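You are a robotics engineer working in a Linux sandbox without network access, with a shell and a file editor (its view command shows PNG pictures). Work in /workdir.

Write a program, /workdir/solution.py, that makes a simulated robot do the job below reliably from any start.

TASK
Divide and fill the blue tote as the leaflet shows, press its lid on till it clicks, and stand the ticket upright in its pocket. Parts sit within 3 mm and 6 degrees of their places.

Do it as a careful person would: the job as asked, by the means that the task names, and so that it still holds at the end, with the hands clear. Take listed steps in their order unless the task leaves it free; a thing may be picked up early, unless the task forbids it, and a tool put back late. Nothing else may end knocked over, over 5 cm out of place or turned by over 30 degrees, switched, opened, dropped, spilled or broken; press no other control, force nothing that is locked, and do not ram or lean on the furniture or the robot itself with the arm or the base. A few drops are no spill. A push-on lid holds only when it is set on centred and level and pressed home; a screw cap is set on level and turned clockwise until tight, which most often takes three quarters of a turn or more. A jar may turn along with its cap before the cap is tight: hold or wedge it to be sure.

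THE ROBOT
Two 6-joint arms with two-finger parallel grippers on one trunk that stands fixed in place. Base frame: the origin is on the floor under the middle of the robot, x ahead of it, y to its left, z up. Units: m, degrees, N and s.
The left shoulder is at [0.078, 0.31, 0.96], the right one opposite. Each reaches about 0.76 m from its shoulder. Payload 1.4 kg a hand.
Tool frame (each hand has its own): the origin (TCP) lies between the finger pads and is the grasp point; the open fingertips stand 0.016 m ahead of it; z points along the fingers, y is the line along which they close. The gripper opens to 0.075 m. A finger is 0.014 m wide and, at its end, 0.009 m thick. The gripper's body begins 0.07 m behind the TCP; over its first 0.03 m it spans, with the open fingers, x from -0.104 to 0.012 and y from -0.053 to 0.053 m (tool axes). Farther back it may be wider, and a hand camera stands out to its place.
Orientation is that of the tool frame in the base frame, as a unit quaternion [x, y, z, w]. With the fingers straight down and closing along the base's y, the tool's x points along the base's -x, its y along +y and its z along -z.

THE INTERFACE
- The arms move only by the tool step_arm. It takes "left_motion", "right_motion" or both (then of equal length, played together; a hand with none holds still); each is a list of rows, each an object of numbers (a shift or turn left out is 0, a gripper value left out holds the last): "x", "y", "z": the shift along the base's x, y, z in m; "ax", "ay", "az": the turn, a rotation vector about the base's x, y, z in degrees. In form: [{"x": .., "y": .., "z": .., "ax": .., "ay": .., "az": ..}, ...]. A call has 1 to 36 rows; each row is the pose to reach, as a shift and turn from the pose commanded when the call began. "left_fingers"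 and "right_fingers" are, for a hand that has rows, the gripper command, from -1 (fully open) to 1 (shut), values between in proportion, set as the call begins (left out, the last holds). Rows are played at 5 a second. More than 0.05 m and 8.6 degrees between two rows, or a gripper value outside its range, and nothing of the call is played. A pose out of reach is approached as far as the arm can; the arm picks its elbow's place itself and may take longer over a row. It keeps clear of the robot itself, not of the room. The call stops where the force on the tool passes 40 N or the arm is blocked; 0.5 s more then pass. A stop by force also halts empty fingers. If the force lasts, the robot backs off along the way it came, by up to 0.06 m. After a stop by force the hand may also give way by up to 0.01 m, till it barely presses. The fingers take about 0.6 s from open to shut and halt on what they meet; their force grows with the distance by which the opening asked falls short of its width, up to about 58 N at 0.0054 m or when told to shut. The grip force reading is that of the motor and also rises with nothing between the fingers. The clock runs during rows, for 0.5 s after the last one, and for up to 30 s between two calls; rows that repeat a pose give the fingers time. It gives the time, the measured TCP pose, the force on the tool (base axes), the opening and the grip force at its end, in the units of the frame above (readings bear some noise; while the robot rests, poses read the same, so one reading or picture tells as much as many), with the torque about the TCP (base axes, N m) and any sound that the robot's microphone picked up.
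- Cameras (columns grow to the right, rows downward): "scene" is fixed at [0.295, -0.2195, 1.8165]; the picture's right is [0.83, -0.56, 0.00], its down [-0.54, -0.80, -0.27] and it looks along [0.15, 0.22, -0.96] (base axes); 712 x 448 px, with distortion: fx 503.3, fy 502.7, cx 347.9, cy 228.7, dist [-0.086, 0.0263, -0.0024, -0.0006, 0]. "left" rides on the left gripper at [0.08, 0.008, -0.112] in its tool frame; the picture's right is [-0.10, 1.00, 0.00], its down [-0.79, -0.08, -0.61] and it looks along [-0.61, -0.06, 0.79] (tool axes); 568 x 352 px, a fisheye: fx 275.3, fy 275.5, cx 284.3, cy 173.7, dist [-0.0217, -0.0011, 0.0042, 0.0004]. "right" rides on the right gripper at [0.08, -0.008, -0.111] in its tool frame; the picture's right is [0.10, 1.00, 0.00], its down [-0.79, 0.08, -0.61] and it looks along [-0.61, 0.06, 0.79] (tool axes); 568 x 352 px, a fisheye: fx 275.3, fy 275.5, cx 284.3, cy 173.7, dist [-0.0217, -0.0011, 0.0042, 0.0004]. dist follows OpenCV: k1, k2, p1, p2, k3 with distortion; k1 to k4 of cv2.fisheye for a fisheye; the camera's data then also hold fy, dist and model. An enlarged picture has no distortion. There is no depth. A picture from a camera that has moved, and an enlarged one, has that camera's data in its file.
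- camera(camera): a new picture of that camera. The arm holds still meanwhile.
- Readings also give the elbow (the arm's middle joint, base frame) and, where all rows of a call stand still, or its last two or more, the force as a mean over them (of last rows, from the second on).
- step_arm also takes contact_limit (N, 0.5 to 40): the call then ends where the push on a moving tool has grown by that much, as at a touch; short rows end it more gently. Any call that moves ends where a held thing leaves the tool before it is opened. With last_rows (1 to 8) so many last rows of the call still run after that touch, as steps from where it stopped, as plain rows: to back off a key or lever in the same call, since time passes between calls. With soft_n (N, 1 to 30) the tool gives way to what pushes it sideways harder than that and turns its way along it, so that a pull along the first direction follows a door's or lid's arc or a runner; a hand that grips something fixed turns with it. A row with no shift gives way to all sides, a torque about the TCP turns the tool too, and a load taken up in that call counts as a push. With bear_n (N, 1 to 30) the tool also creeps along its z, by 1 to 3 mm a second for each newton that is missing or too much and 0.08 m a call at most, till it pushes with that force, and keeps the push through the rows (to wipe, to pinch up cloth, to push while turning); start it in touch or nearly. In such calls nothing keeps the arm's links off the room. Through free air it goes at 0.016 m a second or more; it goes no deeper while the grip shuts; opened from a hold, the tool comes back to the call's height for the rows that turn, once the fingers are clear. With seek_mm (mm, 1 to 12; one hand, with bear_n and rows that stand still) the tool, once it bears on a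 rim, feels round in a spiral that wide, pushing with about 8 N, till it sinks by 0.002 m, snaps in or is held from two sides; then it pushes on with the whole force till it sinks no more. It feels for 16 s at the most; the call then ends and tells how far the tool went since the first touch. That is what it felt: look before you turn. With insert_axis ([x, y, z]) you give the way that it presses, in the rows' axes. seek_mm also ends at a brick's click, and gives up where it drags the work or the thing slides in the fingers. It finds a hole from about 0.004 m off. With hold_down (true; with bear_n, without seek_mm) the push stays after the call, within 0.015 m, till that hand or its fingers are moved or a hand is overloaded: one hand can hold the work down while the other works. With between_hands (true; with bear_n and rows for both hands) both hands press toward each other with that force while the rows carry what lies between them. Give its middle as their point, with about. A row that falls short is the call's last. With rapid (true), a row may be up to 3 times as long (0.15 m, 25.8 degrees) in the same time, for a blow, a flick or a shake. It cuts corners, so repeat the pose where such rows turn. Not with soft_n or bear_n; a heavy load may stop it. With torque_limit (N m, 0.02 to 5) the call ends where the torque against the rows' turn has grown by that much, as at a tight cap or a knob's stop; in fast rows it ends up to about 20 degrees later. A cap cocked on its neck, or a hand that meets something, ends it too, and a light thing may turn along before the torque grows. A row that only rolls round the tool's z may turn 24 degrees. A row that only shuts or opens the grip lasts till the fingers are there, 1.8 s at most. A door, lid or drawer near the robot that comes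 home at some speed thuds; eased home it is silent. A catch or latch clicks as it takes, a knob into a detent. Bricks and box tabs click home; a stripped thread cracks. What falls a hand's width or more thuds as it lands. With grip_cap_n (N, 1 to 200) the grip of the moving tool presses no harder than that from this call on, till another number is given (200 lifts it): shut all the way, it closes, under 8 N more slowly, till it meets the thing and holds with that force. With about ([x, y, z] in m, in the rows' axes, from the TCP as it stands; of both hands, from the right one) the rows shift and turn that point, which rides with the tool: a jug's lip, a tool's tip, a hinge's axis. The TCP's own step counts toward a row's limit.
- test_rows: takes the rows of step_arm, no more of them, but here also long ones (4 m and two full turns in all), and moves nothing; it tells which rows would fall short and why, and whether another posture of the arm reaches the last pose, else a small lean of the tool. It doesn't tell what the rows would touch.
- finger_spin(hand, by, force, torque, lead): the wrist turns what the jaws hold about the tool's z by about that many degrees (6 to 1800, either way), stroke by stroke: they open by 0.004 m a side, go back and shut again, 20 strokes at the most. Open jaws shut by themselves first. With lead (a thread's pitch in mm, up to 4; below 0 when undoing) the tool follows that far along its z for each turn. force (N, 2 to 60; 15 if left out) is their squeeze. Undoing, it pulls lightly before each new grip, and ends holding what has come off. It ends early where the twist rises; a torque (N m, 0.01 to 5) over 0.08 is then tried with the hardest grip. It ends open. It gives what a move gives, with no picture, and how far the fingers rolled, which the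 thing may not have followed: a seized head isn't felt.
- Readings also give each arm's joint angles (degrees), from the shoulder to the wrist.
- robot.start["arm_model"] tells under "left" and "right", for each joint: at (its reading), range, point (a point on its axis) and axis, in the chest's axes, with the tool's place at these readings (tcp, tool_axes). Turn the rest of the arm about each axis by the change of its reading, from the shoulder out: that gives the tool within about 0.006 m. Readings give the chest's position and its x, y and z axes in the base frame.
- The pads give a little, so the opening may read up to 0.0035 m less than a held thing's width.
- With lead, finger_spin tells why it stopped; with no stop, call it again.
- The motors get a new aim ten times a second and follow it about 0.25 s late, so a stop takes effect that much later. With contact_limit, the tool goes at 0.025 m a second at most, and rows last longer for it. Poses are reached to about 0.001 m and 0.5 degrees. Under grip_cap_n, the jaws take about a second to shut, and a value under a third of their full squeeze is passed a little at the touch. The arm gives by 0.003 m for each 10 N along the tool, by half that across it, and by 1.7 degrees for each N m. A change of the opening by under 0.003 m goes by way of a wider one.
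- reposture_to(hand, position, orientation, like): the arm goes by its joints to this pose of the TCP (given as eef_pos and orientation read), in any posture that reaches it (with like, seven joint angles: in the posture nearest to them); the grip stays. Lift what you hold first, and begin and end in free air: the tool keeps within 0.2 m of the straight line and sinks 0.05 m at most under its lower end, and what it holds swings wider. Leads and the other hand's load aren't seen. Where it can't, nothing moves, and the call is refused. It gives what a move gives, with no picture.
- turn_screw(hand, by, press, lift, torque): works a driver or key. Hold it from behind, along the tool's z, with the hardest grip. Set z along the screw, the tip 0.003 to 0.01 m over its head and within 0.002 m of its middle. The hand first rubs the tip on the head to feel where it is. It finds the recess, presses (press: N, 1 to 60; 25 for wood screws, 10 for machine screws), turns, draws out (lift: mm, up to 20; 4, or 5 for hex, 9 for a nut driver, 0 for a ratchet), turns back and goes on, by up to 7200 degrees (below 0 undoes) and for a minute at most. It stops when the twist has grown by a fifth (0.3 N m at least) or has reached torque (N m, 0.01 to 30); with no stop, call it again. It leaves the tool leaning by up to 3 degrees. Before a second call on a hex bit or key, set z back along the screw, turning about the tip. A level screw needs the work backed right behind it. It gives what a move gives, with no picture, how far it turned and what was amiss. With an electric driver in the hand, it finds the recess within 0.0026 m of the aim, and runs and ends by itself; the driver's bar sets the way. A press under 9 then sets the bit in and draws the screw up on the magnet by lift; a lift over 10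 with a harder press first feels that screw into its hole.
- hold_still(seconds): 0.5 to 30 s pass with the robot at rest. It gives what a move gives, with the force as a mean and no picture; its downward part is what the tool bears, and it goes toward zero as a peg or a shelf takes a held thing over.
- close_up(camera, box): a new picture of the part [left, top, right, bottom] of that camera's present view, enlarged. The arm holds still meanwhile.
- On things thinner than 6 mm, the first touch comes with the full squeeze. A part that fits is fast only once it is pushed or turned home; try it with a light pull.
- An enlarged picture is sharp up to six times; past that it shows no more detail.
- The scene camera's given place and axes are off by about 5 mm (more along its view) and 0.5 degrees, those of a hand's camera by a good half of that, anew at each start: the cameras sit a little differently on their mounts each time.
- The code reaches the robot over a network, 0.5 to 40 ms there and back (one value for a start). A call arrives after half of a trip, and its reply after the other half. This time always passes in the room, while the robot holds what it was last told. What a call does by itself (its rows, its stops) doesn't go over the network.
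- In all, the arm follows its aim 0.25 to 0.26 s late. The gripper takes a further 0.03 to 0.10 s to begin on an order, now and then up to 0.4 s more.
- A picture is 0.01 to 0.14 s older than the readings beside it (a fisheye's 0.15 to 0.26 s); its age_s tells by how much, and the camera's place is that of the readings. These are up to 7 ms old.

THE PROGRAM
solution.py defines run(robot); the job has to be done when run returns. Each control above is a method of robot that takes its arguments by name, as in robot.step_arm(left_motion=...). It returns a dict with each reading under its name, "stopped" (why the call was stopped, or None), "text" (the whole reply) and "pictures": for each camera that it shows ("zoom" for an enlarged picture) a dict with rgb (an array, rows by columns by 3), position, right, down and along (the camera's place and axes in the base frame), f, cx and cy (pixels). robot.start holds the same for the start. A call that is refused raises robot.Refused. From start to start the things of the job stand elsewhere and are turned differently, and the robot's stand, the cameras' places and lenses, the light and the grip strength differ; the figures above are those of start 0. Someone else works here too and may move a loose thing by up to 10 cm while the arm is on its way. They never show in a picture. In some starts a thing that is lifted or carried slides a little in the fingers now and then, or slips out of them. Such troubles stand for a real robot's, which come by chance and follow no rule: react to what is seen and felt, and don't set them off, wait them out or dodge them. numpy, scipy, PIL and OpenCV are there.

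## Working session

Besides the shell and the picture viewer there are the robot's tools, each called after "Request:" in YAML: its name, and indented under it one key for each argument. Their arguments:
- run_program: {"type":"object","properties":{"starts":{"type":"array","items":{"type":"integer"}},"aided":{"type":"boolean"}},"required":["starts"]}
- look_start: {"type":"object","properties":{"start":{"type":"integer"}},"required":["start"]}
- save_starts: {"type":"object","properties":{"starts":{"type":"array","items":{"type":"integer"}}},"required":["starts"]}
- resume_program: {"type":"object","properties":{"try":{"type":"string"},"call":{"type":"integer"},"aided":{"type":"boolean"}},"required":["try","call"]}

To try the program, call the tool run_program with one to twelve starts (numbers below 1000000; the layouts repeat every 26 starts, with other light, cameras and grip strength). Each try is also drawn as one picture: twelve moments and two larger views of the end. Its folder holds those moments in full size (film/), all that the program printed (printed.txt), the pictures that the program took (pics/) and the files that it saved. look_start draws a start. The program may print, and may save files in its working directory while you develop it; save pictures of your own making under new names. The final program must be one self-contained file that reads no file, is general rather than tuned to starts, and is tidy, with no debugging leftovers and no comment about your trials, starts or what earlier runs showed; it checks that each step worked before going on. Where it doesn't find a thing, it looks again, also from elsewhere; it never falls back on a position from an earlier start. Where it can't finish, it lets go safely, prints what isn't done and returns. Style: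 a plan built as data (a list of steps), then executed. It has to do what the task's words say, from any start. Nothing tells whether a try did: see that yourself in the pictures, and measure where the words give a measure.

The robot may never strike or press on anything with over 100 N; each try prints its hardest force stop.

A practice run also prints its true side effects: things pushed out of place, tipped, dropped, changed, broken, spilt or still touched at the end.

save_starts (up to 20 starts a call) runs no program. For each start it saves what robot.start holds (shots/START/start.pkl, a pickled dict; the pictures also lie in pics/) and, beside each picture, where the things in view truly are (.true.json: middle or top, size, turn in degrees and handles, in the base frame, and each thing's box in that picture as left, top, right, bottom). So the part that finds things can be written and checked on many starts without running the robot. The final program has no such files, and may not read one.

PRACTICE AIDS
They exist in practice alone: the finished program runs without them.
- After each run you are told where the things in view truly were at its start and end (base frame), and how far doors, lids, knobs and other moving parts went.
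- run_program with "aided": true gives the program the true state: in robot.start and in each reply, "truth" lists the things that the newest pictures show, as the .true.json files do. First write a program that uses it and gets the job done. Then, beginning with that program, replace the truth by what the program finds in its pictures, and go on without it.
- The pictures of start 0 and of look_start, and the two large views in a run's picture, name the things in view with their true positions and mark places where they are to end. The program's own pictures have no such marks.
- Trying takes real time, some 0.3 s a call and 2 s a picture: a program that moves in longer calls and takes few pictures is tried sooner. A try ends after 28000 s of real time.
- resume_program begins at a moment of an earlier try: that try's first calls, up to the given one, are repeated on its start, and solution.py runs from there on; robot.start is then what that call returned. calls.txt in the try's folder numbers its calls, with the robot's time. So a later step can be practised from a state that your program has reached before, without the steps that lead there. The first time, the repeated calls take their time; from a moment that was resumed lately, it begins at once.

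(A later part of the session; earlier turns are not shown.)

```bash
cd /workdir/dev; cat src/i_work.py
```

```text
# ---------------------------------------------------------------- handling things

SURE = {TOTE: 0.6, CLOSED: 0.5, LID: 0.6, RACK: 0.45, LONG: 0.5, SHORT: 0.5, TICKET: 0.35, SLEEVE: 0.35, FERRULE: 0.35, SPACER: 0.35}
IN_HAND = (2, 1, 2, 0.3, 2, 0.4), (5, 2, 6, 0.3, 8, 0.4)
DRAWS = (12, 6), (20, 10), (28, 14), (36, 20)
FLOOR = 4.0
PLACES = {LONG: [shift(0, y, FLOOR) for y in (13, -24)], SHORT: [standing(x, 0, FLOOR, 90) for x in (-21.5, 21.5)],
          **{tube: [shift(x, y, FLOOR) for x in (0, -43, 43)] for tube, y in zip(TUBES, (34.5, -5.5, -40))}}


def corners(thing, margin=14):
    shape = thing.shape
    low, high = ([-shape.radius] * 2 + [0], [shape.radius] * 2 + [60]) if shape in TUBES else (shape.low.min(0), shape.high.max(0))
    return place(thing.pose, list(itertools.product(*zip(np.subtract(low, margin), np.add(high, margin)))))


class Worker(Scene):
    """Picks things up and sets them down, looking before each touch."""
    grip = None

    def refit(self, view, thing, *spreads):
        """Update a thing from a view, trying the spreads in turn; tell whether it was seen."""
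        for spread in spreads:
            match = view.fit(self.group(thing), thing.pose, spread, self.others(thing))
            if thing is self.rack and match.score > 0.35:
                match = self.refit_rack(view, match)
            if match.score > SURE[thing.shape] and match.points > 45:
                thing.put(match.pose, thing.base)
                return True
        return False

    def refit_rack(self, view, match):
        """Better a match of the rack by seeing how each plate sits and leans in its slot."""
        rack = self.rack
        for _ in range(2):
            rack.put(match.pose)
            for part in self.things:
                if part.base is rack:
                    self.refit(view, part, (1.5, 0.1, 0.02, 3, 0.02, 0.02))
            match = view.fit(self.group(rack), levelled(rack.pose, rack.position[2]), CLOSE, self.others(rack))
        return match

    def refit_held(self, view):
        """See how the held thing sits: square to the pads, along which it can slide and turn."""
        thing, hold = self.grip.thing, self.grip.hold.pose
        thing.local = twist(untwist(thing.local @ hold) * [1, 1, 1, 0, 1, 0]) @ inverse(hold)
        order = [1, 0, 2, 4, 3, 5] if abs(hold[0, 1]) > 0.7 else slice(None)
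        return self.grip.is_firm() and self.refit(view, thing, *np.array(IN_HAND)[:, order])

    def traces(self, views, thing, area):
        """Where the views may show a thing at rest, as (match, pose); a tube may have toppled."""
        others = [(other.shape, other.pose) for other in self.things if thing not in (other, other.base)]
        rests = [(self.group(thing), np.eye(4), MAT if thing is self.tote else RACK_FLOOR if thing is self.rack else TABLE)]
        if thing.shape in TUBES:
            toppled = thing.shape.toppled
            shape, offset = appearance(thing.shape, toppled)
            rests += [([(shape, toppled @ offset)], toppled, floor) for floor in (TABLE, MAT + 42)]
        if thing is self.lid:
            rests += [(alone(LID), np.eye(4), MAT + 42)]
        for group, offset, floor in rests:
            for _, match in self.spot(views, group, floor, area, others):
                pose = match.pose if thing in (self.tote, self.lid) else levelled(match.pose, floor) @ offset
                turned = thing in (self.tote, self.rack) and pose[:3, 0] @ thing.pose[:3, 0] < 0
                afloat = floor > RACK_FLOOR and apart(match.pose, self.tote.pose) > 85 or abs(match.pose[2, 3] - floor) > 20
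                if match.score > max(SURE[thing.shape], 0.45) and match.points > 90 and not turned and not afloat:
                    if clearance(place(pose, [[0, 0, 45 if thing is self.lid else thing.shape.height / 2]]), others) > 8:
                        yield match, pose

    def find(self, arm, thing):
        """Look for a thing that isn't where it was, from one side after another and at last all over the table."""
        found = []
        for side in ALL_ROUND:
            found += self.traces(self.circle(arm, thing.position, [side], 150), thing, thing.position[:2] + [[-200], [200]])
            if any(match.score > SURE[thing.shape] + 0.2 and match.points > 140 for match, _ in found):
                break
        else:
            found += self.traces(self.sweep(), thing, AREA)
        if not found:
            raise Trouble(f"the {thing.name} can't be found")
        _, pose = max(found, key=lambda trace: trace[0].merit - apart(trace[1], thing.pose) / 2000)
        note("FOUND", thing.name, pose[:3, 3], (pose - thing.pose)[:3, 3], round(tilt_of(pose)), [(round(m.score, 2), m.points) for m, _ in found])
        if thing.shape in TUBES and tilt_of(pose) < 45 and np.abs(place(inverse(self.tote.pose), pose[:3, 3])[:2]).max() < 55:
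            thing.put(self.tote.pose @ levelled(inverse(self.tote.pose) @ pose, FLOOR), self.tote)
        else:
            thing.put(pose)

    def hover(self, arm, stand, target, heights, tolerance, width=None, rise=35):
        """Bring the tool to `target(height)`, which depends on `stand`, till the camera sees it there."""
        stage, held = 0, self.grip and self.grip.thing
        for _ in range(8):
            arm.settle(arm.within_reach(target(heights[stage])), rise, width=width if stage or held else 0)
            view = self.view(arm, np.vstack([corners(thing) for thing in (stand, held) if thing]))
            if held and not (self.refit_held(view) or stage and self.grip.is_firm()):
                raise Trouble(f"the {held.name} isn't seen in the fingers")
            if not self.refit(view, stand, NEAR if tilt_of(stand.pose) < 45 else LYING):
                self.find(arm, stand)
                raise Trouble(f"the {stand.name} wasn't where it had been")
            point = held.local if held else shift(z=16)
            wanted, reached = arm.within_reach(target(heights[stage])) @ point, arm.pose @ point
            error, off = untwist(inverse(wanted) @ reached), apart(wanted, reached)
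            note("hover", stand.name, error)
            if stage and off < tolerance and np.abs(error[3:]).max() < 1.5 * tolerance:
                break
            stage = int(off < 15)
        if not stage or off > 2 * tolerance + 1 or arm.margin(target(0)) < -4:
            raise Trouble(f"the hand doesn't come to rest over the {stand.name}")

    def fetch(self, grip):
        """Line the fingers up over a thing and grip it."""
        arm, thing, hold = grip.arm, grip.thing, grip.hold

        def gripped():
            """The thing's pose once the fingers have shut: they set a leaning divider straight."""
            racked = thing.base is self.rack and thing.shape is not TICKET
            return self.rack.pose @ levelled(thing.local, 0) if racked else thing.pose

        thing.put(thing.pose @ grip.start, thing.base)
        self.call(arm)
        self.hover(arm, thing.base or thing, lambda z: shift(z=z) @ gripped() @ hold.pose, (60, 28), 2.0, hold.opening)
        arm.move(gripped() @ hold.pose, step=10, rest=2)
        note("down", untwist(inverse(arm.target) @ arm.pose))
        arm.grip(0, hold.force)
        note("width", arm.width)
        if not grip.is_firm():
            arm.grip(hold.opening)
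            arm.lift(70)
            raise Trouble(f"the fingers missed the {thing.name}")
        thing.put(gripped(), arm)
        thing.local[1, 3] = 0 if thing is not self.tote else thing.local[1, 3]
        self.grip = grip

    def release(self, gap, base=None):
        arm, thing = self.grip.arm, self.grip.thing
        self.grip = None
        thing.put(thing.pose, base)
        arm.grip(min(arm.width + gap, OPEN))
        arm.lift(70)

    def easiest(self, shape, goal):
        """The best grip on any thing of a shape that isn't in its place yet; one that is in the tote comes first."""
        loose = [thing for thing in self.things if thing.shape is shape and not thing.in_place]
        if not loose:
            self.note_tubes(self.sweep())
            raise Trouble(f"a {shape.name} is missing")
        loose = [thing for thing in loose if thing.base is self.tote] or loose
        return min((best_grip(self.arms, thing, self.tote.pose @ goal, self.others(thing)) for thing in loose),
                   key=lambda grip: (grip.cost, grip.thing.position[0]))

    def take(self, shape, goal):
        """Pick up the handiest thing of a shape, unless one is held; return the arm, the thing and its goal."""
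        if not self.grip:
            grip = self.easiest(shape, goal)
            for _ in range(2):
                if grip.cost == np.inf and shape in TUBES + (LID,):
                    self.relay(grip.thing, self.tote.pose @ goal, self.others(grip.thing))
                    grip = self.easiest(shape, goal)
            if grip.cost == np.inf:
                raise Trouble(f"the {shape.name} is out of reach")
            note("TAKE", shape.name, grip.arm.side, round(180 - tilt_of(grip.hold.pose)), round(grip.cost, 1))
            racked = grip.thing.base is self.rack
            self.fetch(grip)
            if racked:
                self.draw_rack()
            grip.arm.lift(85)
        return self.grip.arm, self.grip.thing, goal @ self.grip.end

    def drawn_racks(self):
        """Poses of the rack a little nearer than it first stood."""
        return [self.rack_home @ shift(y=-way) @ turn("z", sense * angle) for way, angle in DRAWS for sense in (-1, 1)]

    def short_cost(self, rack, tote):
        """How hard it is to take the short dividers that are left from the rack to the tote, at those poses."""
        others = [(other.shape, other.pose) for other in self.things if other.base is None and other not in (self.rack, self.tote)]
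        if clearance(place(rack, RACK.top_edge()[0]), others + [(TOTE, tote)]) < 3:
            return np.inf
        others += [(RACK, rack), (TOTE, tote)] + [(LONG, tote @ goal) for goal in PLACES[LONG]]
        return max((best_grip([self.left], Thing(SHORT, rack @ levelled(part.local, 0)), tote @ goal, others, RESERVE).cost
                    for part in self.things if part.base is self.rack and part.shape is SHORT for goal in PLACES[SHORT]), default=0)

    def draw_rack(self):
        """Draw the rack a little nearer by the gripped divider, if those behind it are hard to reach."""
        arm, rack = self.grip.arm, self.rack
        places = [levelled(pose, rack.position[2]) for pose in [rack.pose] + self.drawn_racks()]
        choice = np.argmin([max(self.short_cost(pose, self.tote.pose), 6) for pose in places])
        if choice:
            note("DRAW", choice, np.array([self.short_cost(pose, self.tote.pose) for pose in places]))
            in_hand = inverse(arm.pose) @ rack.pose
            arm.drag(places[choice] @ inverse(places[0]) @ arm.pose)
            note("DRAW", untwist(inverse(places[choice]) @ arm.pose @ in_hand))
            rack.put(levelled(arm.pose @ in_hand, rack.position[2]))

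    def free_spots(self, thing):
        """Places among the other things where a thing can stand on the table, the nearest first."""
        about = np.array([other.position for other in self.things if other.base is None] + [self.berth[:3, 3] + [90, -250, 0]])
        yaws = np.add((0, -25, 25, -45, 45) if thing is self.lid else (0,), bearing(thing.pose[:, 0]))
        spots = [standing(x, y, TABLE, yaw) for x in np.arange(self.berth[0, 3], about[:, 0].max(), 20)
                 for y in np.arange(about[:, 1].min(), about[:, 1].max(), 20) for yaw in yaws]
        rim, others = thing.shape.top_edge()[0] * [1, 1, 0.2], self.others(thing)
        far = max(place(thing.pose, rim)[:, 0].max(), about[:, 0].max() + 20)
        for spot in sorted(spots, key=lambda spot: apart(spot, thing.pose))[:400 * len(yaws)]:
            points = place(spot, rim)
            if points[:, 0].max() <= far and clearance(points, others) > 22 and (thing is self.lid or apart(spot, self.berth) > 160):
                yield spot

    def best_stop(self, thing, stops, later, most):
        """Of (stop, goal) pairs, the first from which a thing easily goes on, or the best of `most`, as (cost, grip, stop)."""
        ways = [(np.inf, None, None)]
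        for (stop, goal), grip in zip(stops, best_grips(self.arms, thing, (stop for stop, _ in stops), self.others(thing))):
            if grip.cost < np.inf:
                onward = best_grip(self.arms, Thing(thing.shape, stop), goal, later, 2 * RESERVE)
                ways.append((onward.cost + grip.cost / 10, grip, stop))
                if onward.cost < 5.5 or len(ways) > most:
                    break
        return min(ways, key=lambda way: way[0])

    def relay(self, thing, goal, later):
        """Set a thing that no grip takes to its goal on a free spot from which one does, among the `later` bodies.

        A toppled tube that can't be stood up is laid down so that it can.
        """
        spots = list(self.free_spots(thing))
        cost, grip, spot = self.best_stop(thing, [(spot, goal) for spot in spots], later, 40)
        if cost == np.inf and tilt_of(thing.pose) > 45:
            stops = [(spot @ turn("z", yaw) @ thing.shape.toppled, spot) for spot in spots[::3] for yaw in range(0, 180, 30)]
            cost, grip, spot = self.best_stop(thing, stops, later, 60)
        if cost == np.inf:
            raise Trouble(f"the {thing.name} is out of reach")
        note("RELAY", thing.name, thing.position, spot[:3, 3], grip.arm.side, round(180 - tilt_of(grip.hold.pose)))
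        self.fetch(grip)
        grip.arm.lift(85)
        self.set_down(spot @ grip.end)

    def set_down(self, spot):
        """Put the held thing on the table."""
        arm, thing = self.grip.arm, self.grip.thing
        arm.settle(shift(z=40) @ spot @ inverse(thing.local), 45)
        self.refit_held(self.view(arm, corners(thing)))
        arm.settle(shift(z=20) @ spot @ inverse(thing.local), 30)
        arm.move(shift(z=-3) @ spot @ inverse(thing.local), step=7, rest=2)
        self.release(18)
        thing.put(shift(*(thing.pose - spot)[:2, 3]) @ spot)

    def offset(self, thing, goal):
        return untwist(inverse(self.tote.pose @ goal) @ thing.pose)

    def line_up(self, goal, heights, tolerance=1.0, rise=35):
        arm, thing = self.grip.arm, self.grip.thing
        self.hover(arm, self.tote, lambda z: self.tote.pose @ shift(z=z) @ goal @ inverse(thing.local), heights, tolerance, rise=rise)

    def guide(self, poses, swing=0.0):
        """Lead the held thing through poses in the tote's frame, the first joint pulling `swing` degrees aside."""
        arm, thing = self.grip.arm, self.grip.thing
        poses = [self.tote.pose @ pose @ inverse(thing.local) for pose in poses]
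        arm.target = poses[-1]
        arm.play([arm.joints(pose) + [swing, 0, 0, 0, 0, 0] for pose in poses + poses[-1:] * 2])

    def lower(self, goal, path):
        """Lower the held thing along (x, y, z) steps from its goal; tell the height that it got to."""
        arm, thing = self.grip.arm, self.grip.thing
        self.guide([goal @ shift(*step) for step in path])
        note("lower", path[-1][2], self.offset(thing, goal), arm.reply[arm.side + "_ft_force"])
        return self.offset(thing, goal)[2]

    def sink(self, goal, heights, ahead=0.0):
        """Lower the held thing to one height after another, each step steered against the stray of the last."""
        steer = np.zeros(3)
        for z in heights:
            wanted = np.array([ahead if z < 30 else ahead / 2, 0, z])
            self.lower(goal, [wanted + steer])
            yield z, self.offset(self.grip.thing, goal)
            steer = np.clip(steer + [0.65, 0.55, 0.4] * (wanted - self.offset(self.grip.thing, goal)[:3]), [-4, -4, -9], 4)

    def slide_in(self, mouth, bias, heights, rise=35):
        """A plate comes down a little to one end of its slot and slides along till that end drops in too."""
        outward = (inverse(self.tote.pose @ mouth) @ turn("z", self.grip.arm.radial(self.tote.position)))[:2, :2]
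        along, inward = np.array([np.sign(outward[0] @ [1, -1]), 0]), np.array([0, -outward[1, 0]])
        slide = (-1.2, 0, 5), (-1.2, 0.5, 0.5), (0.3, 1, -0.5), (1.8, 1, -1.5), (1.8, 0.5, -5), (0.6, 0, -8)
        self.line_up(mouth @ shift(*(bias - 1.2) * along), heights, rise=rise)
        return self.lower(mouth, [(*(bias + x) * along + y * inward, z) for x, y, z in slide])

    def recover(self):
        """Rise clear after a trouble, and look for a thing that has left the fingers."""
        for arm in self.arms:
            if arm.pose[2, 3] < 860:
                if 0.7 < arm.width < 8 and not self.grip:
                    arm.grip(arm.width + 12)
                arm.lift(865 - arm.pose[2, 3])
        if self.grip:
            self.grip.arm.grip(0, self.grip.hold.force)
            if not self.grip.is_firm():
                arm, thing, self.grip = self.grip.arm, self.grip.thing, None
                note("DROP", thing.name, thing.position, place(inverse(self.tote.pose), thing.position))
                thing.put(levelled(thing.pose, TABLE))
                self.find(arm, thing)

    def withdraw(self):
        """Set down whatever is still held, and take both hands away."""
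        if self.grip:
            arm, thing = self.grip.arm, self.grip.thing
            spots = (spot @ way for spot in self.free_spots(thing) for way in symmetries(thing.shape, spot))
            self.set_down(next((spot for spot in spots if arm.margin(shift(z=40) @ spot @ inverse(thing.local)) > 0),
                               self.tote.pose @ shift(z=44)))
        for arm in self.arms:
            self.park(arm)
```

```bash
cd /workdir/dev; cat src/j_job.py src/k_run.py
```

```text
# ---------------------------------------------------------------- the steps of the job

BIASES = 0, -0.6, 0.6, -1.2, 1.2, 0
RIB_TOP, EASY = 41.0, 11.5
LID_PLACE = shift(z=38)
TICKET_PLACE = shift(0, -64, FLOOR)


def cornered(end, x, z, lean=8):
    """The ticket at its pocket, with the lower corner at that end down at `x` and `z`."""
    return standing(end * x, -66.5, z, -1.3 * end) @ turn("x", lean) @ turn("y", 4.5 * end) @ shift(-32 * end)


class Packer(Worker):
    """Each step does its part of the job and checks it, or raises Trouble."""

    def choose_berth(self):
        """Settle how the tote is to stand, on its spot or just beside it, so that the hands can put everything in."""
        arm, home = self.left, self.tote.position
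        ticket = next(part for part in self.things if part.shape is TICKET)
        racks = [self.rack.pose] + self.drawn_racks()[-2:]
        moves = [(0, 0), (arm.radial(home), -25), (bearing(home), 30)]
        rim = [place(turn("z", angle), [88, 0, 25]) for angle in range(0, 360, 10)]

        def berth(move, yaw):
            return standing(*place(standing(*home, move[0]), [move[1], 0, 0]), arm.radial(home) + yaw)

        @functools.cache
        def cost(move, yaw):
            pose = berth(move, yaw)
            return 20 / np.clip(clearance(place(pose, rim), self.others(self.tote)), 2, 15) + np.minimum([
                min(self.short_cost(rack, pose) + (rack is not racks[0]) for rack in racks),
                best_grip([arm], ticket, pose @ cornered(self.far_end(pose), 28, 20), [(CLOSED, pose)], RESERVE).cost,
                best_grip(self.arms, Thing(LID, pose @ LID_PLACE), pose @ LID_PLACE, []).cost / 2], 15).sum()

        def bother(move, yaw):
            return abs(move[1]) / 40 + abs(wrap(arm.radial(home) + yaw - bearing(self.tote.pose[:, 0]))) / 180 + abs(wrap(2 * yaw)) / 100

        least = np.inf
        for move, yaw in sorted(itertools.product(moves, [side + yaw for side in (0, 180) for yaw in range(-20, 21, 5)]), key=lambda way: bother(*way)):
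            if bother(move, yaw) + EASY < least:
                total = bother(move, yaw) + max(cost(move, yaw - 5), cost(move, yaw + 5), EASY)
                least, self.berth = (total, berth(move, yaw)) if total < least else (least, self.berth)

    def face_tote(self):
        note("YAW", bearing(self.tote.pose[:, 0]), bearing(self.berth[:, 0]))
        for _ in range(5):
            angle = wrap(bearing(self.berth[:, 0]) - bearing(self.tote.pose[:, 0]))
            if abs(angle) < 6 and apart(self.tote.pose, self.berth) < 15:
                return
            self.turn_tote(self.left, angle)
        raise Trouble("the tote doesn't turn")

    def ready_lid(self):
        """Bring the lid nearer now if the filled tote would stand in the hand's way."""
        later = [(FILLED, self.tote.pose)] + [(shape, pose) for shape, pose in self.others(self.lid) if shape not in TUBES]
        if best_grip(self.arms, self.lid, self.tote.pose @ LID_PLACE, later, 1.5 * RESERVE).cost == np.inf:
            self.relay(self.lid, self.tote.pose @ LID_PLACE, later)

    def turn_tote(self, arm, angle):
        """Take the tote by its wall to its berth, and turn it as far towards the angle as the wrist goes."""
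        tote = self.tote

        def sweep(hold):
            poses = [standing(*self.berth[:2, 3], tote.position[2], bearing(tote.pose[:, 0]) + part) @ hold.pose
                     for part in np.linspace(0, angle, int(abs(angle) / 6) + 2)]
            return list(itertools.takewhile(lambda pose: effort(arm, pose, hold.opening, [], 12) < np.inf, poses))

        hold = max(holds(TOTE), key=lambda hold: len(sweep(hold)) - effort(arm, tote.pose @ hold.pose, hold.opening, self.others(tote)))
        self.fetch(Grip(0, arm, tote, hold, np.eye(4), np.eye(4)))
        poses = sweep(hold)
        arm.lift(20)
        arm.move(shift(z=24) @ poses[0], step=15)
        arm.play([arm.joints(shift(z=24) @ pose) for pose in poses])
        arm.move(shift(z=-3) @ poses[-1], step=9, rest=2)
        self.release(14)
        if not self.refit(self.view(arm, corners(tote)), tote, ROUGH):
            self.find(arm, tote)

    def inspect(self, arm, thing, goal, spread):
        """Look at a thing that was put into the tote; return its offset from its goal."""
        view = self.view(arm, corners(self.tote))
        thing.put(self.tote.pose @ goal, self.tote)
        seen = self.refit(view, self.tote, NEAR), self.refit(view, thing, spread)
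        note("PLACED", thing.name, seen, place(inverse(self.tote.pose), thing.position), self.offset(thing, goal))
        return self.offset(thing, goal)

    def slot_divider(self, shape, goal):
        arm, thing, goal = self.take(shape, goal)
        for bias in BIASES:
            if self.slide_in(goal @ shift(z=RIB_TOP - FLOOR), bias, (24, 11)) < -1.5:
                height = self.lower(goal, [(0, 0, z) for z in (23, 17, 11, 5, -1, -3)])
                if height < 9:
                    break
            arm.lift(54 - self.offset(thing, goal)[2])
        else:
            raise Trouble(f"the {thing.name} doesn't go into its slots")
        if height > 1:
            self.lower(goal, [(0, 0, -4 - height)])
        self.release(8, self.tote)
        self.inspect(arm, thing, goal, (0.7, 0.7, 4, 2, 3, 0.5))
        thing.put(self.tote.pose @ goal, self.tote)
        thing.in_place = True

    def stand_tube(self, shape, goal):
        arm, thing, goal = self.take(shape, goal)
        for _ in range(4):
            self.line_up(goal @ shift(0.5), (76, 50), 1.2)
            if self.lower_tube(thing, goal):
                break
            arm.lift(62 - self.offset(thing, goal)[2])
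        else:
            raise Trouble(f"the {thing.name} doesn't go into its cell")
        self.release(9, self.tote)
        along, across = goal[:2, :2] @ (self.inspect(arm, thing, goal, (3, 3, 0.5, 0.3, 0.3, 0.01))[:2] + [0.7, 0])
        off = np.hypot(along, min(abs(across), 2))
        thing.tries += 1
        if shape is not SLEEVE and off > 2.2 + 0.2 * thing.tries:
            raise Trouble(f"the {thing.name} stands {off:.1f} mm off its place")
        thing.put(self.tote.pose @ goal, self.tote)
        thing.in_place = True

    def lower_tube(self, tube, goal):
        """Lower a tube till it stands, or till the fingers are just above the dividers; tell whether it got so far."""
        least = TOTE.height + 1 - FLOOR - place(inverse(tube.local), hand_points(self.grip.hold.width))[:, 2].min()
        for z, offset in self.sink(goal, np.maximum((44, 39, 33, 27, 17, 9, 2, -1.5, -2, -3, -4), least), 1.4):
            if z < max(least + 0.1, 0) and offset[2] < max(least + 2, 1) or z < 20 and offset[2] > 33:
                break
        return offset[2] < max(least, 0) + 6

    def clicked(self):
        return any("snap" in arm.heard for arm in self.arms)

    def close_tote(self):
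        if not self.lid.in_place:
            self.set_lid()
        if not self.clicked():
            self.press_lid()
        if not self.clicked():
            self.lid.in_place = False
            raise Trouble("the lid didn't click")
        self.tote.shape = CLOSED
        self.things = [thing for thing in self.things if thing.base is not self.tote and thing is not self.lid]

    def set_lid(self):
        arm, lid, goal = self.take(LID, LID_PLACE)
        for _ in range(5):
            self.line_up(goal, (50, 35), 1.2)
            for z, offset in self.sink(goal, (30, 25, 20, 15, 11, 9, 6, 3, 0, -2, -3, -4)):
                if z == 15:
                    self.refit(self.view(arm, corners(self.tote)), self.tote, CLOSE)
                if z < 0 and offset[2] < 2.5 and np.hypot(*offset[:2]) < 2.5:
                    self.release(20)
                    lid.in_place = True
                    return
                if offset[2] > z + 12:
                    break
            arm.lift(45 - offset[2])
        raise Trouble("the lid doesn't go over the rim")

    def press_lid(self):
        """Press ever harder on the middle of the handle, with the fingers shut, till the lid snaps."""
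        def touching(arm, tilt, z=0):
            return shift(*place(self.lid.pose, [0, 0, 54 + z])) @ tip_at(0, 0, 0, arm.radial(self.lid.position), tilt)

        arm, tilt = min(itertools.product(self.arms, (10, 20, 30, 40)),
                        key=lambda way: effort(way[0], touching(*way), 0, [], 2 * RESERVE) + way[1] / 25)
        handle = functools.partial(touching, arm, tilt)
        self.call(arm)
        self.hover(arm, self.lid, handle, (40, 15), 1.5, width=0)
        arm.move(handle(), step=5, rest=2)
        for depth in range(30, 140, 12):
            clicked = self.clicked()
            arm.play([arm.pressing(handle(), depth)] * 3)
            note("press", depth, (arm.pose - handle())[:3, 3], arm.reply[arm.side + "_ft_force"])
            if clicked or arm.reply[arm.side + "_ft_force"][2] > 30:
                break
        arm.play([arm.joints(handle())] * 2)
        arm.lift(60)

    def far_end(self, tote):
        """1 if the pocket's +x end is the one farther from the left shoulder, else -1."""
        return np.sign(np.cos(np.radians(bearing(tote[:, 0]) - self.left.radial(tote[:, 3]))))

    def pocket_ticket(self):
        """The ticket is held by its edges and leans outward, so that the fingers pass the lid.

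        One corner goes in through the pocket's open front and follows its back to the end, till the other drops in.
        """
        end = self.far_end(self.tote.pose)
        arm, ticket, _ = self.take(TICKET, cornered(end, 28, 20))

        def bottom():
            return place(inverse(self.tote.pose) @ ticket.pose, [[32, 0, 0], [-32, 0, 0]])

        def aim(x, z, steeper=0):
            lean = np.degrees(np.arctan((6 - ticket.local[0, 3]) / 29)) + spare
            return cornered(end, x, z, np.clip(lean, 6, 12) - steeper) @ self.grip.end

        def lead(start, goal, swing):
            self.guide([aim(*point) for point in np.linspace(start, goal, 4)[1:]], -end * arm.sign * swing)
            note("go", goal, bottom().ravel(), untwist(inverse(self.tote.pose) @ ticket.pose @ inverse(self.grip.end))[3:], arm.reply[arm.side + "_ft_force"])

        for spare in 2, 4, 0.5, 3:
            self.hover(arm, self.tote, lambda z: self.tote.pose @ aim(22, 30 + z) @ inverse(ticket.local), (50, 0), 1.5, rise=55)
            note("go", untwist(ticket.local))
            lead((22, 30), (22, 17), 0)
            lead((22, 17), (22, 17), 1.7)
            for x in range(38, 54, 3):
                lead((x - 6, 15), (x, 15), 1.5)
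                if bottom()[:, 2].max() < 20.5:
                    break
            lead((35, 15, 0), (34, 8, 1.5), 1.0)
            seen = self.refit(self.view(arm, corners(self.tote)), self.tote, NEAR)
            note("go", seen, bottom().ravel())
            if bottom()[:, 2].max() < 18.5 and bottom()[:, 1].mean() > -66:
                break
            arm.lift(30)
        else:
            raise Trouble("the ticket doesn't go into the pocket")
        self.release(20, self.tote)
        ticket.in_place = True

    def check_ticket(self):
        """Look at the pocket's front to see whether the ticket stands in it and hides the blue wall."""
        ticket = next(thing for thing in self.things if thing.shape is TICKET)
        face = [[(x, 0, z) for x in range(-24, 25, 6) for z in (24, 30, 36)]]
        inward = np.sign(wrap(bearing(self.tote.pose[:, 1]) - self.left.radial(self.tote.position)))
        for swing, tilt in (60, 15), (45, 25), (75, 5):
            for view in self.circle(self.left, place(self.tote.pose, [0, -50, 20]), [(inward * swing, tilt, 270)], 100):
                ticket.put(self.tote.pose @ TICKET_PLACE, self.tote)
                seen = self.refit(view, self.tote, NEAR) and self.refit(view, ticket, (1, 1.5, 4, 5, 2, 1))
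                offset = self.offset(ticket, TICKET_PLACE)
                blue = likeness("blue", view.sample(view.rgb, view.project(place(ticket.pose, face))[0])).mean()
                note("PLACED", "ticket", seen, offset, blue)
                if seen and blue < 0.4 and offset[2] < 5.5 and np.abs(offset[3:]).max() < 6:
                    return
        raise Trouble("the ticket isn't seen upright in its pocket")


# ---------------------------------------------------------------- the plan and its execution

TRIES = 7
PLAN = [
    ("find the things on the table", Packer.survey),
    ("choose how the tote is to stand", Packer.choose_berth),
    ("turn the tote towards the left hand", Packer.face_tote),
    ("have the lid within reach", Packer.ready_lid),
    *[(f"slot in a {shape.name}", Packer.slot_divider, shape, goal) for shape in (LONG, SHORT) for goal in PLACES[shape]],
    *[(f"stand a {shape.name} in its cell", Packer.stand_tube, shape, goal) for shape in TUBES for goal in PLACES[shape]],
    ("press the lid on till it clicks", Packer.close_tote),
    ("stand the ticket in its pocket", Packer.pocket_ticket),
    ("see that the ticket stands upright", Packer.check_ticket),
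]


def attempt(robot, packer, words, action, *arguments):
    """Do a step, again after each trouble; tell whether it worked."""
    for count in range(TRIES):
        try:
            if count:
                packer.recover()
            action(packer, *arguments)
            return True
        except (Trouble, robot.Refused, ValueError, cv2.error) as trouble:
            note("trouble", trouble)
            print(f"Trouble while trying to {words}: {trouble}")
    return False


def run(robot):
    packer = Packer(robot)
    done = len(list(itertools.takewhile(lambda step: attempt(robot, packer, *step), PLAN)))
    clear = attempt(robot, packer, "take the hands away", Packer.withdraw)
    undone = list(dict.fromkeys(step[0] for step in PLAN[done:])) + ["take the hands away"] * (not clear)
    print("Not done: " + "; ".join(undone) if undone else "The tote is filled and shut, and the ticket stands in its pocket.")
```

```bash
cd /workdir/dev; cat src/a_head.py src/b_geom.py src/c_shapes.py
```

```text
"""Divide and fill the blue tote, press its lid on and stand the ticket in its pocket.

Lengths are in millimetres and angles in degrees; poses are 4x4 matrices.
"""
import contextlib
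import functools
import itertools

import cv2
import numpy as np
from scipy.optimize import least_squares
from scipy.spatial.transform import Rotation


# ---------------------------------------------------------------- poses and kinematics

def shift(x=0.0, y=0.0, z=0.0):
    pose = np.eye(4)
    pose[:3, 3] = x, y, z
    return pose


def twist(vector):
    """The pose of a shift and a rotation vector."""
    pose = shift(*vector[:3])
    pose[:3, :3] = cv2.Rodrigues(np.radians(np.array(vector[3:], float)))[0]
    return pose


def untwist(pose):
    return np.r_[pose[:3, 3], Rotation.from_matrix(pose[:3, :3]).as_rotvec(degrees=True)]


def turn(axis, angle):
    i, j = {"x": (1, 2), "y": (2, 0), "z": (0, 1)}[axis]
    pose = np.eye(4)
    pose[i, i] = pose[j, j] = np.cos(np.radians(angle))
    pose[j, i] = np.sin(np.radians(angle))
    pose[i, j] = -pose[j, i]
    return pose


def inverse(pose):
    result = np.eye(4)
    result[:3, :3] = pose[:3, :3].T
    result[:3, 3] = -pose[:3, :3].T @ pose[:3, 3]
    return result


def place(pose, points):
    return np.asarray(points, float) @ pose[:3, :3].T + pose[:3, 3]


def bearing(vector):
    return np.degrees(np.arctan2(vector[1], vector[0]))


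def wrap(angle):
    return (angle + 180) % 360 - 180


def tilt_of(pose):
    return np.degrees(np.arccos(np.clip(pose[2, 2], -1, 1)))


def standing(x, y, z, yaw=0.0):
    return shift(x, y, z) @ turn("z", yaw)


def pointing(heading, tilt=0.0, lean=0.0):
    """Fingers down, the camera looking along `heading`; `tilt` raises the fingers that way."""
    return turn("z", heading) @ turn("y", -tilt) @ turn("x", lean) @ turn("y", 180)


UPPER_ARM, FOREARM, ELBOW_BEND, WRIST, HAND, HAND_OFFSET, SHOULDER = 264, 252.24, 13.76, 74, 166, 44.6, 20
JOINT_LOW = np.array([-148, -15, 34, -88, 2, -113])
JOINT_HIGH = np.array([72, 118, 150, 87, 178, 113])


def arm_base(sign):
    return np.array([60.0, 300.0 * sign, 960.0])


def forward(sign, q):
    """The tool's pose at six joint angles; sign is 1 for the left arm and -1 for the right."""
    return (shift(*arm_base(sign)) @ turn("z", -sign * q[0]) @ shift(SHOULDER)
            @ turn("y", q[1]) @ shift(z=UPPER_ARM) @ turn("y", q[2] - ELBOW_BEND) @ shift(z=FOREARM)
            @ turn("y", q[3] + ELBOW_BEND) @ shift(z=WRIST) @ turn("x", sign * (90 - q[4]))
            @ turn("z", -sign * q[5]) @ shift(HAND_OFFSET, 0, HAND))


def backward(sign, pose):
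    """The joint angles for a pose; the elbow is straight where the pose is too far away."""
    wrist = place(pose, [-HAND_OFFSET, 0, -HAND]) - arm_base(sign)
    swing = bearing(wrist)
    hand = turn("z", -swing) @ pose
    pitch = np.degrees(np.arctan2(hand[0, 2], hand[2, 2])) % 360
    yaw = -np.degrees(np.arcsin(np.clip(hand[1, 2], -1, 1)))
    roll = bearing((turn("x", -yaw) @ turn("y", -pitch) @ hand)[:, 0])
    out = np.hypot(*wrist[:2]) - SHOULDER - WRIST * np.sin(np.radians(pitch))
    up = wrist[2] - WRIST * np.cos(np.radians(pitch))
    bend = np.arccos(np.clip((out**2 + up**2 - UPPER_ARM**2 - FOREARM**2) / (2 * UPPER_ARM * FOREARM), -1, 1))
    lift = np.degrees(np.arctan2(out, up) - np.arctan2(FOREARM * np.sin(bend), UPPER_ARM + FOREARM * np.cos(bend)))
    elbow = np.degrees(bend) + ELBOW_BEND
    return np.array([-sign * swing, lift, elbow, pitch - lift - elbow, 90 - sign * yaw, -sign * roll])


# ---------------------------------------------------------------- the things' shapes

TABLE, MAT = 740.0, 743.0


class Blocks:
    """A body of boxes (x0, x1, y0, y1, z0, z1) with rounded edges; the first box holds its top face."""

    def __init__(self, name, colour, boxes, bevel, corner=1.5):
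        self.name, self.colour, self.bevel = name, colour, bevel
        boxes = np.array(boxes, float)
        self.low, self.high = boxes[:, 0::2], boxes[:, 1::2]
        self.height, self.span = self.high[0, 2], np.hypot(*abs(boxes[:, :4]).max(0).reshape(2, 2).max(1))
        samples = []
        for low, high in zip(self.low, self.high):
            for axis, side1, side2 in itertools.product(range(3), (-1, 1), (-1, 1)):
                along, normal1, normal2 = np.roll(np.eye(3), -axis, 0) * [[1], [side1], [side2]]
                middle = (low + high + (high - low) * (normal1 + normal2)) / 2
                half = (high - low)[axis] / 2 - corner
                for step in np.linspace(-half, half, max(0, int(half) + 1)):
                    point = middle + along * step
                    beside = point + 0.1 * np.array([normal1 + normal2, normal1 - normal2, normal2 - normal1])
                    if self.distance(beside).min() > 0:
                        samples.append([point, along, normal1, normal2])
        self.edges = np.array(samples).transpose(1, 0, 2)

    def distance(self, points):
        outside = np.maximum(self.low[..., None] - points.T, points.T - self.high[..., None])
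        return (np.linalg.norm(np.maximum(outside, 0), axis=1) + np.minimum(outside.max(1), 0)).min(0)

    def hides(self, eye, points):
        ray = (eye - points)[:, None] + 1e-9
        near, far = (self.low - points[:, None]) / ray, (self.high - points[:, None]) / ray
        enter, leave = np.minimum(near, far).max(2), np.maximum(near, far).min(2)
        return ((leave > np.maximum(enter, 0)) & (enter < 1)).any(1)

    def outline(self, eye, grazing):
        """Points of the contour as seen from `eye`, with its direction and its outward direction.

        A face doesn't count where the sine of the angle at which it is seen is under `grazing`.
        """
        points, along, normal1, normal2 = self.edges
        sight = eye - points
        outward = np.cross(along, sight)
        outward *= (np.sign((outward * (normal1 + normal2)).sum(1)) / np.linalg.norm(outward, axis=1))[:, None]
        least = grazing * np.linalg.norm(sight, axis=1)
        keep = ((sight * normal1).sum(1) > least) != ((sight * normal2).sum(1) > least)
        keep[keep] = ~self.hides(eye, (points + 0.2 * (normal1 + normal2))[keep])
        return (points + self.bevel * (outward - normal1 - normal2))[keep], along[keep], outward[keep]

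    def top_edge(self, every=5):
        """Points on the edge of the top face, with their outward directions."""
        points, along, normal1, normal2 = self.edges
        keep = (points[:, 2] == self.height) & (normal1[:, 2] + normal2[:, 2] > 0) & (along[:, 2] == 0)
        return points[keep][::every], (normal1 + normal2)[keep][::every] * [1, 1, 0]


class Comb(Blocks):
    """A slotted block, known by the edges of its top face alone."""

    def outline(self, eye, grazing):
        points, outward = self.top_edge(2)
        return points, np.cross([0, 0, 1], outward), outward


class Tube:
    """An open tube that stands on its origin; one without a wall is known by its flanks alone."""
    height = 60.0

    def __init__(self, name, colour, radius, wall):
        self.name, self.colour, self.radius, self.wall, self.span = name, colour, radius, wall, radius
        angles = np.radians(np.arange(0, 360, 7.5))
        self.spokes = np.c_[np.cos(angles), np.sin(angles), 0 * angles]
        self.toppled = shift(-30, 0, radius) @ turn("y", 90)

    def distance(self, points):
        outside = np.array([np.hypot(*points[:, :2].T) - self.radius, abs(points[:, 2] - 30) - 30])
        return np.hypot(*np.maximum(outside, 0)) + np.minimum(outside.max(0), 0)

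    def hides(self, eye, points):
        ray = eye - points
        ends = np.sort((np.array([[0.0], [self.height]]) - points[:, 2]) / (ray[:, 2] + 1e-9), axis=0).clip(0, 1)
        nearest = (-(points * ray)[:, :2].sum(1) / ((ray[:, :2] ** 2).sum(1) + 1e-9)).clip(*ends)
        return (ends[1] > ends[0]) & (np.hypot(*(points + ray * nearest[:, None])[:, :2].T) < self.radius)

    def outline(self, eye, grazing):
        rim, normals = self.top_edge(1)
        near = self.spokes[self.spokes @ eye > self.radius * 1.2]
        points, outward = [], []
        for z, up in (0, -1), (self.height, 1):
            facing = self.wall and (eye[2] - z) * up > 0
            points.append((rim * [1, 1, 0] if facing else near * self.radius) + [0, 0, z])
            outward.append(normals if facing else near + [0, 0, up])
        count = 24 if self.wall else 56
        for side in (-1, 1):
            angle = np.radians(bearing(eye)) + side * np.arccos(min(1, self.radius / np.hypot(*eye[:2])))
            spoke = np.tile([np.cos(angle), np.sin(angle), 0], (count, 1))
            points.append(spoke * self.radius + np.outer(np.linspace(3, 57, count), [0, 0, 1]))
            outward.append(spoke)
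        points, outward = np.vstack(points), np.vstack(outward)
        along = np.cross([0, 0, 1], outward)
        along[-2 * count:] = 0, 0, 1
        return points, along, outward

    def top_edge(self, every=2):
        spokes = self.spokes[::every]
        points = np.vstack([spokes * self.radius, spokes * (self.radius - self.wall)])
        return points + [0, 0, self.height], np.vstack([spokes, -spokes])


def slotted(name, colour, half, slots, low, high):
    """A divider, 3 thick and 38 high, with two slots from `low` to `high`."""
    ends = [-half] + [slot + side for slot in slots for side in (-1.85, 1.85)] + [half]
    tabs = [(x0, x1, -1.5, 1.5, 0, 38) for x0, x1 in zip(ends[::2], ends[1::2])]
    spine = (-half, half, -1.5, 1.5) + ((high, 38) if high < 38 else (0, low))
    return Blocks(name, colour, tabs + [spine], 0.5, 2.5)


POCKET = [(-37, 37, -62.5, -57.5, 0, 22), (-37, -33, -68, -57.5, 0, 22), (33, 37, -68, -57.5, 0, 22),
          (-37, -27, -68, -65.5, 0, 22), (27, 37, -68, -65.5, 0, 22), (-37, 37, -68, -65.5, 0, 8),
          (-37, 37, -68, -57.5, 0, 4)]
TOTE = Blocks("tote", "blue", [(-66, 66, -57.5, -54.5, 0, 44), (-66, 66, 54.5, 57.5, 0, 44), (-66, -63, -57.5, 57.5, 0, 44),
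                               (63, 66, -57.5, 57.5, 0, 44), (-66, 66, -57.5, 57.5, 0, 4)] + POCKET, 0.85)
LID = Blocks("lid", "blue", [(-69.5, 69.5, -61, 61, 0, 32.2), (-32, 32, -6, 6, 32.2, 54)], 1.2)
CLOSED = Blocks("closed tote", "blue", [(-69.5, 69.5, -61, 61, 38, 70.2), (-32, 32, -6, 6, 70.2, 92),
                                        (-66, 66, -57.5, 57.5, 0, 38)] + POCKET, 1.1)
FILLED = Blocks("filled tote", "blue", [(-76, 76, -68, 68, 0, 64)], 0)
LONG = slotted("long divider", "grey", 62.5, (-21.5, 21.5), 19, 38)
SHORT = slotted("short divider", "yellow", 54, (-24, 13), 0, 19)
TICKET = Blocks("ticket", "paper", [(-32, 32, -0.5, 0.5, 0, 44)], 0.1)
TEETH = [-92] + [slot + side for slot in range(-76, 77, 38) for side in (-1.6, 1.6)] + [92]
RACK = Comb("rack", "wood", [(-40, 40, y0, y1, -6, 11.5) for y0, y1 in zip(TEETH[::2], TEETH[1::2])], 0)
SLEEVE = Tube("red sleeve", "red", 18, 3.0)
FERRULE = Tube("chrome ferrule", "chrome", 15, 2.5)
SPACER = Tube("black tube", "black", 12.5, 2.5)
GLINT = Tube("glint", "steel", 11, 0)


def appearance(shape, pose):
    """A toppled ferrule mirrors the table in its flanks, and shows as a slimmer, grey tube along its top."""
    return (GLINT, shift(*4 * pose[2, :3])) if shape is FERRULE and tilt_of(pose) > 45 else (shape, np.eye(4))


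def hand_pieces(width, tip=0):
    """The corners of the hand's convex pieces in the tool frame, with fingers at least `tip` thick."""
    sections = [(16, -6, 2), (-10, -35, 6.5), (-25, -55, 12), (-62, -104, 25)]
    pieces = []
    for side, pair in itertools.product((-1, 1), zip(sections, sections[1:])):
        pieces.append([(x, side * (width / 2 + y), z) for z, back, thick in pair
                       for x in (6, back) for y in (0, max(thick, tip))])
    pieces.append([(x, y, z) for z in (-62, -100) for x in (12, -104) for y in (-53, 53)])
    return np.array(pieces, float)


@functools.cache
def hand_points(width):
    """Points all over the hand and its camera, in the tool frame."""
    camera = [(x, y, z) for x, z in ((93, -104), (109, -124), (73, -121), (90, -140)) for y in (-26, 26)]
    ramps = [np.linspace([1, 0], [0, 1], count) for count in (6, 7, 3)]
    weights = np.einsum("ai,bj,ck->abcijk", *ramps).reshape(-1, 8)
    return np.vstack([weights @ piece for piece in list(hand_pieces(width, 9)) + [camera]])
```

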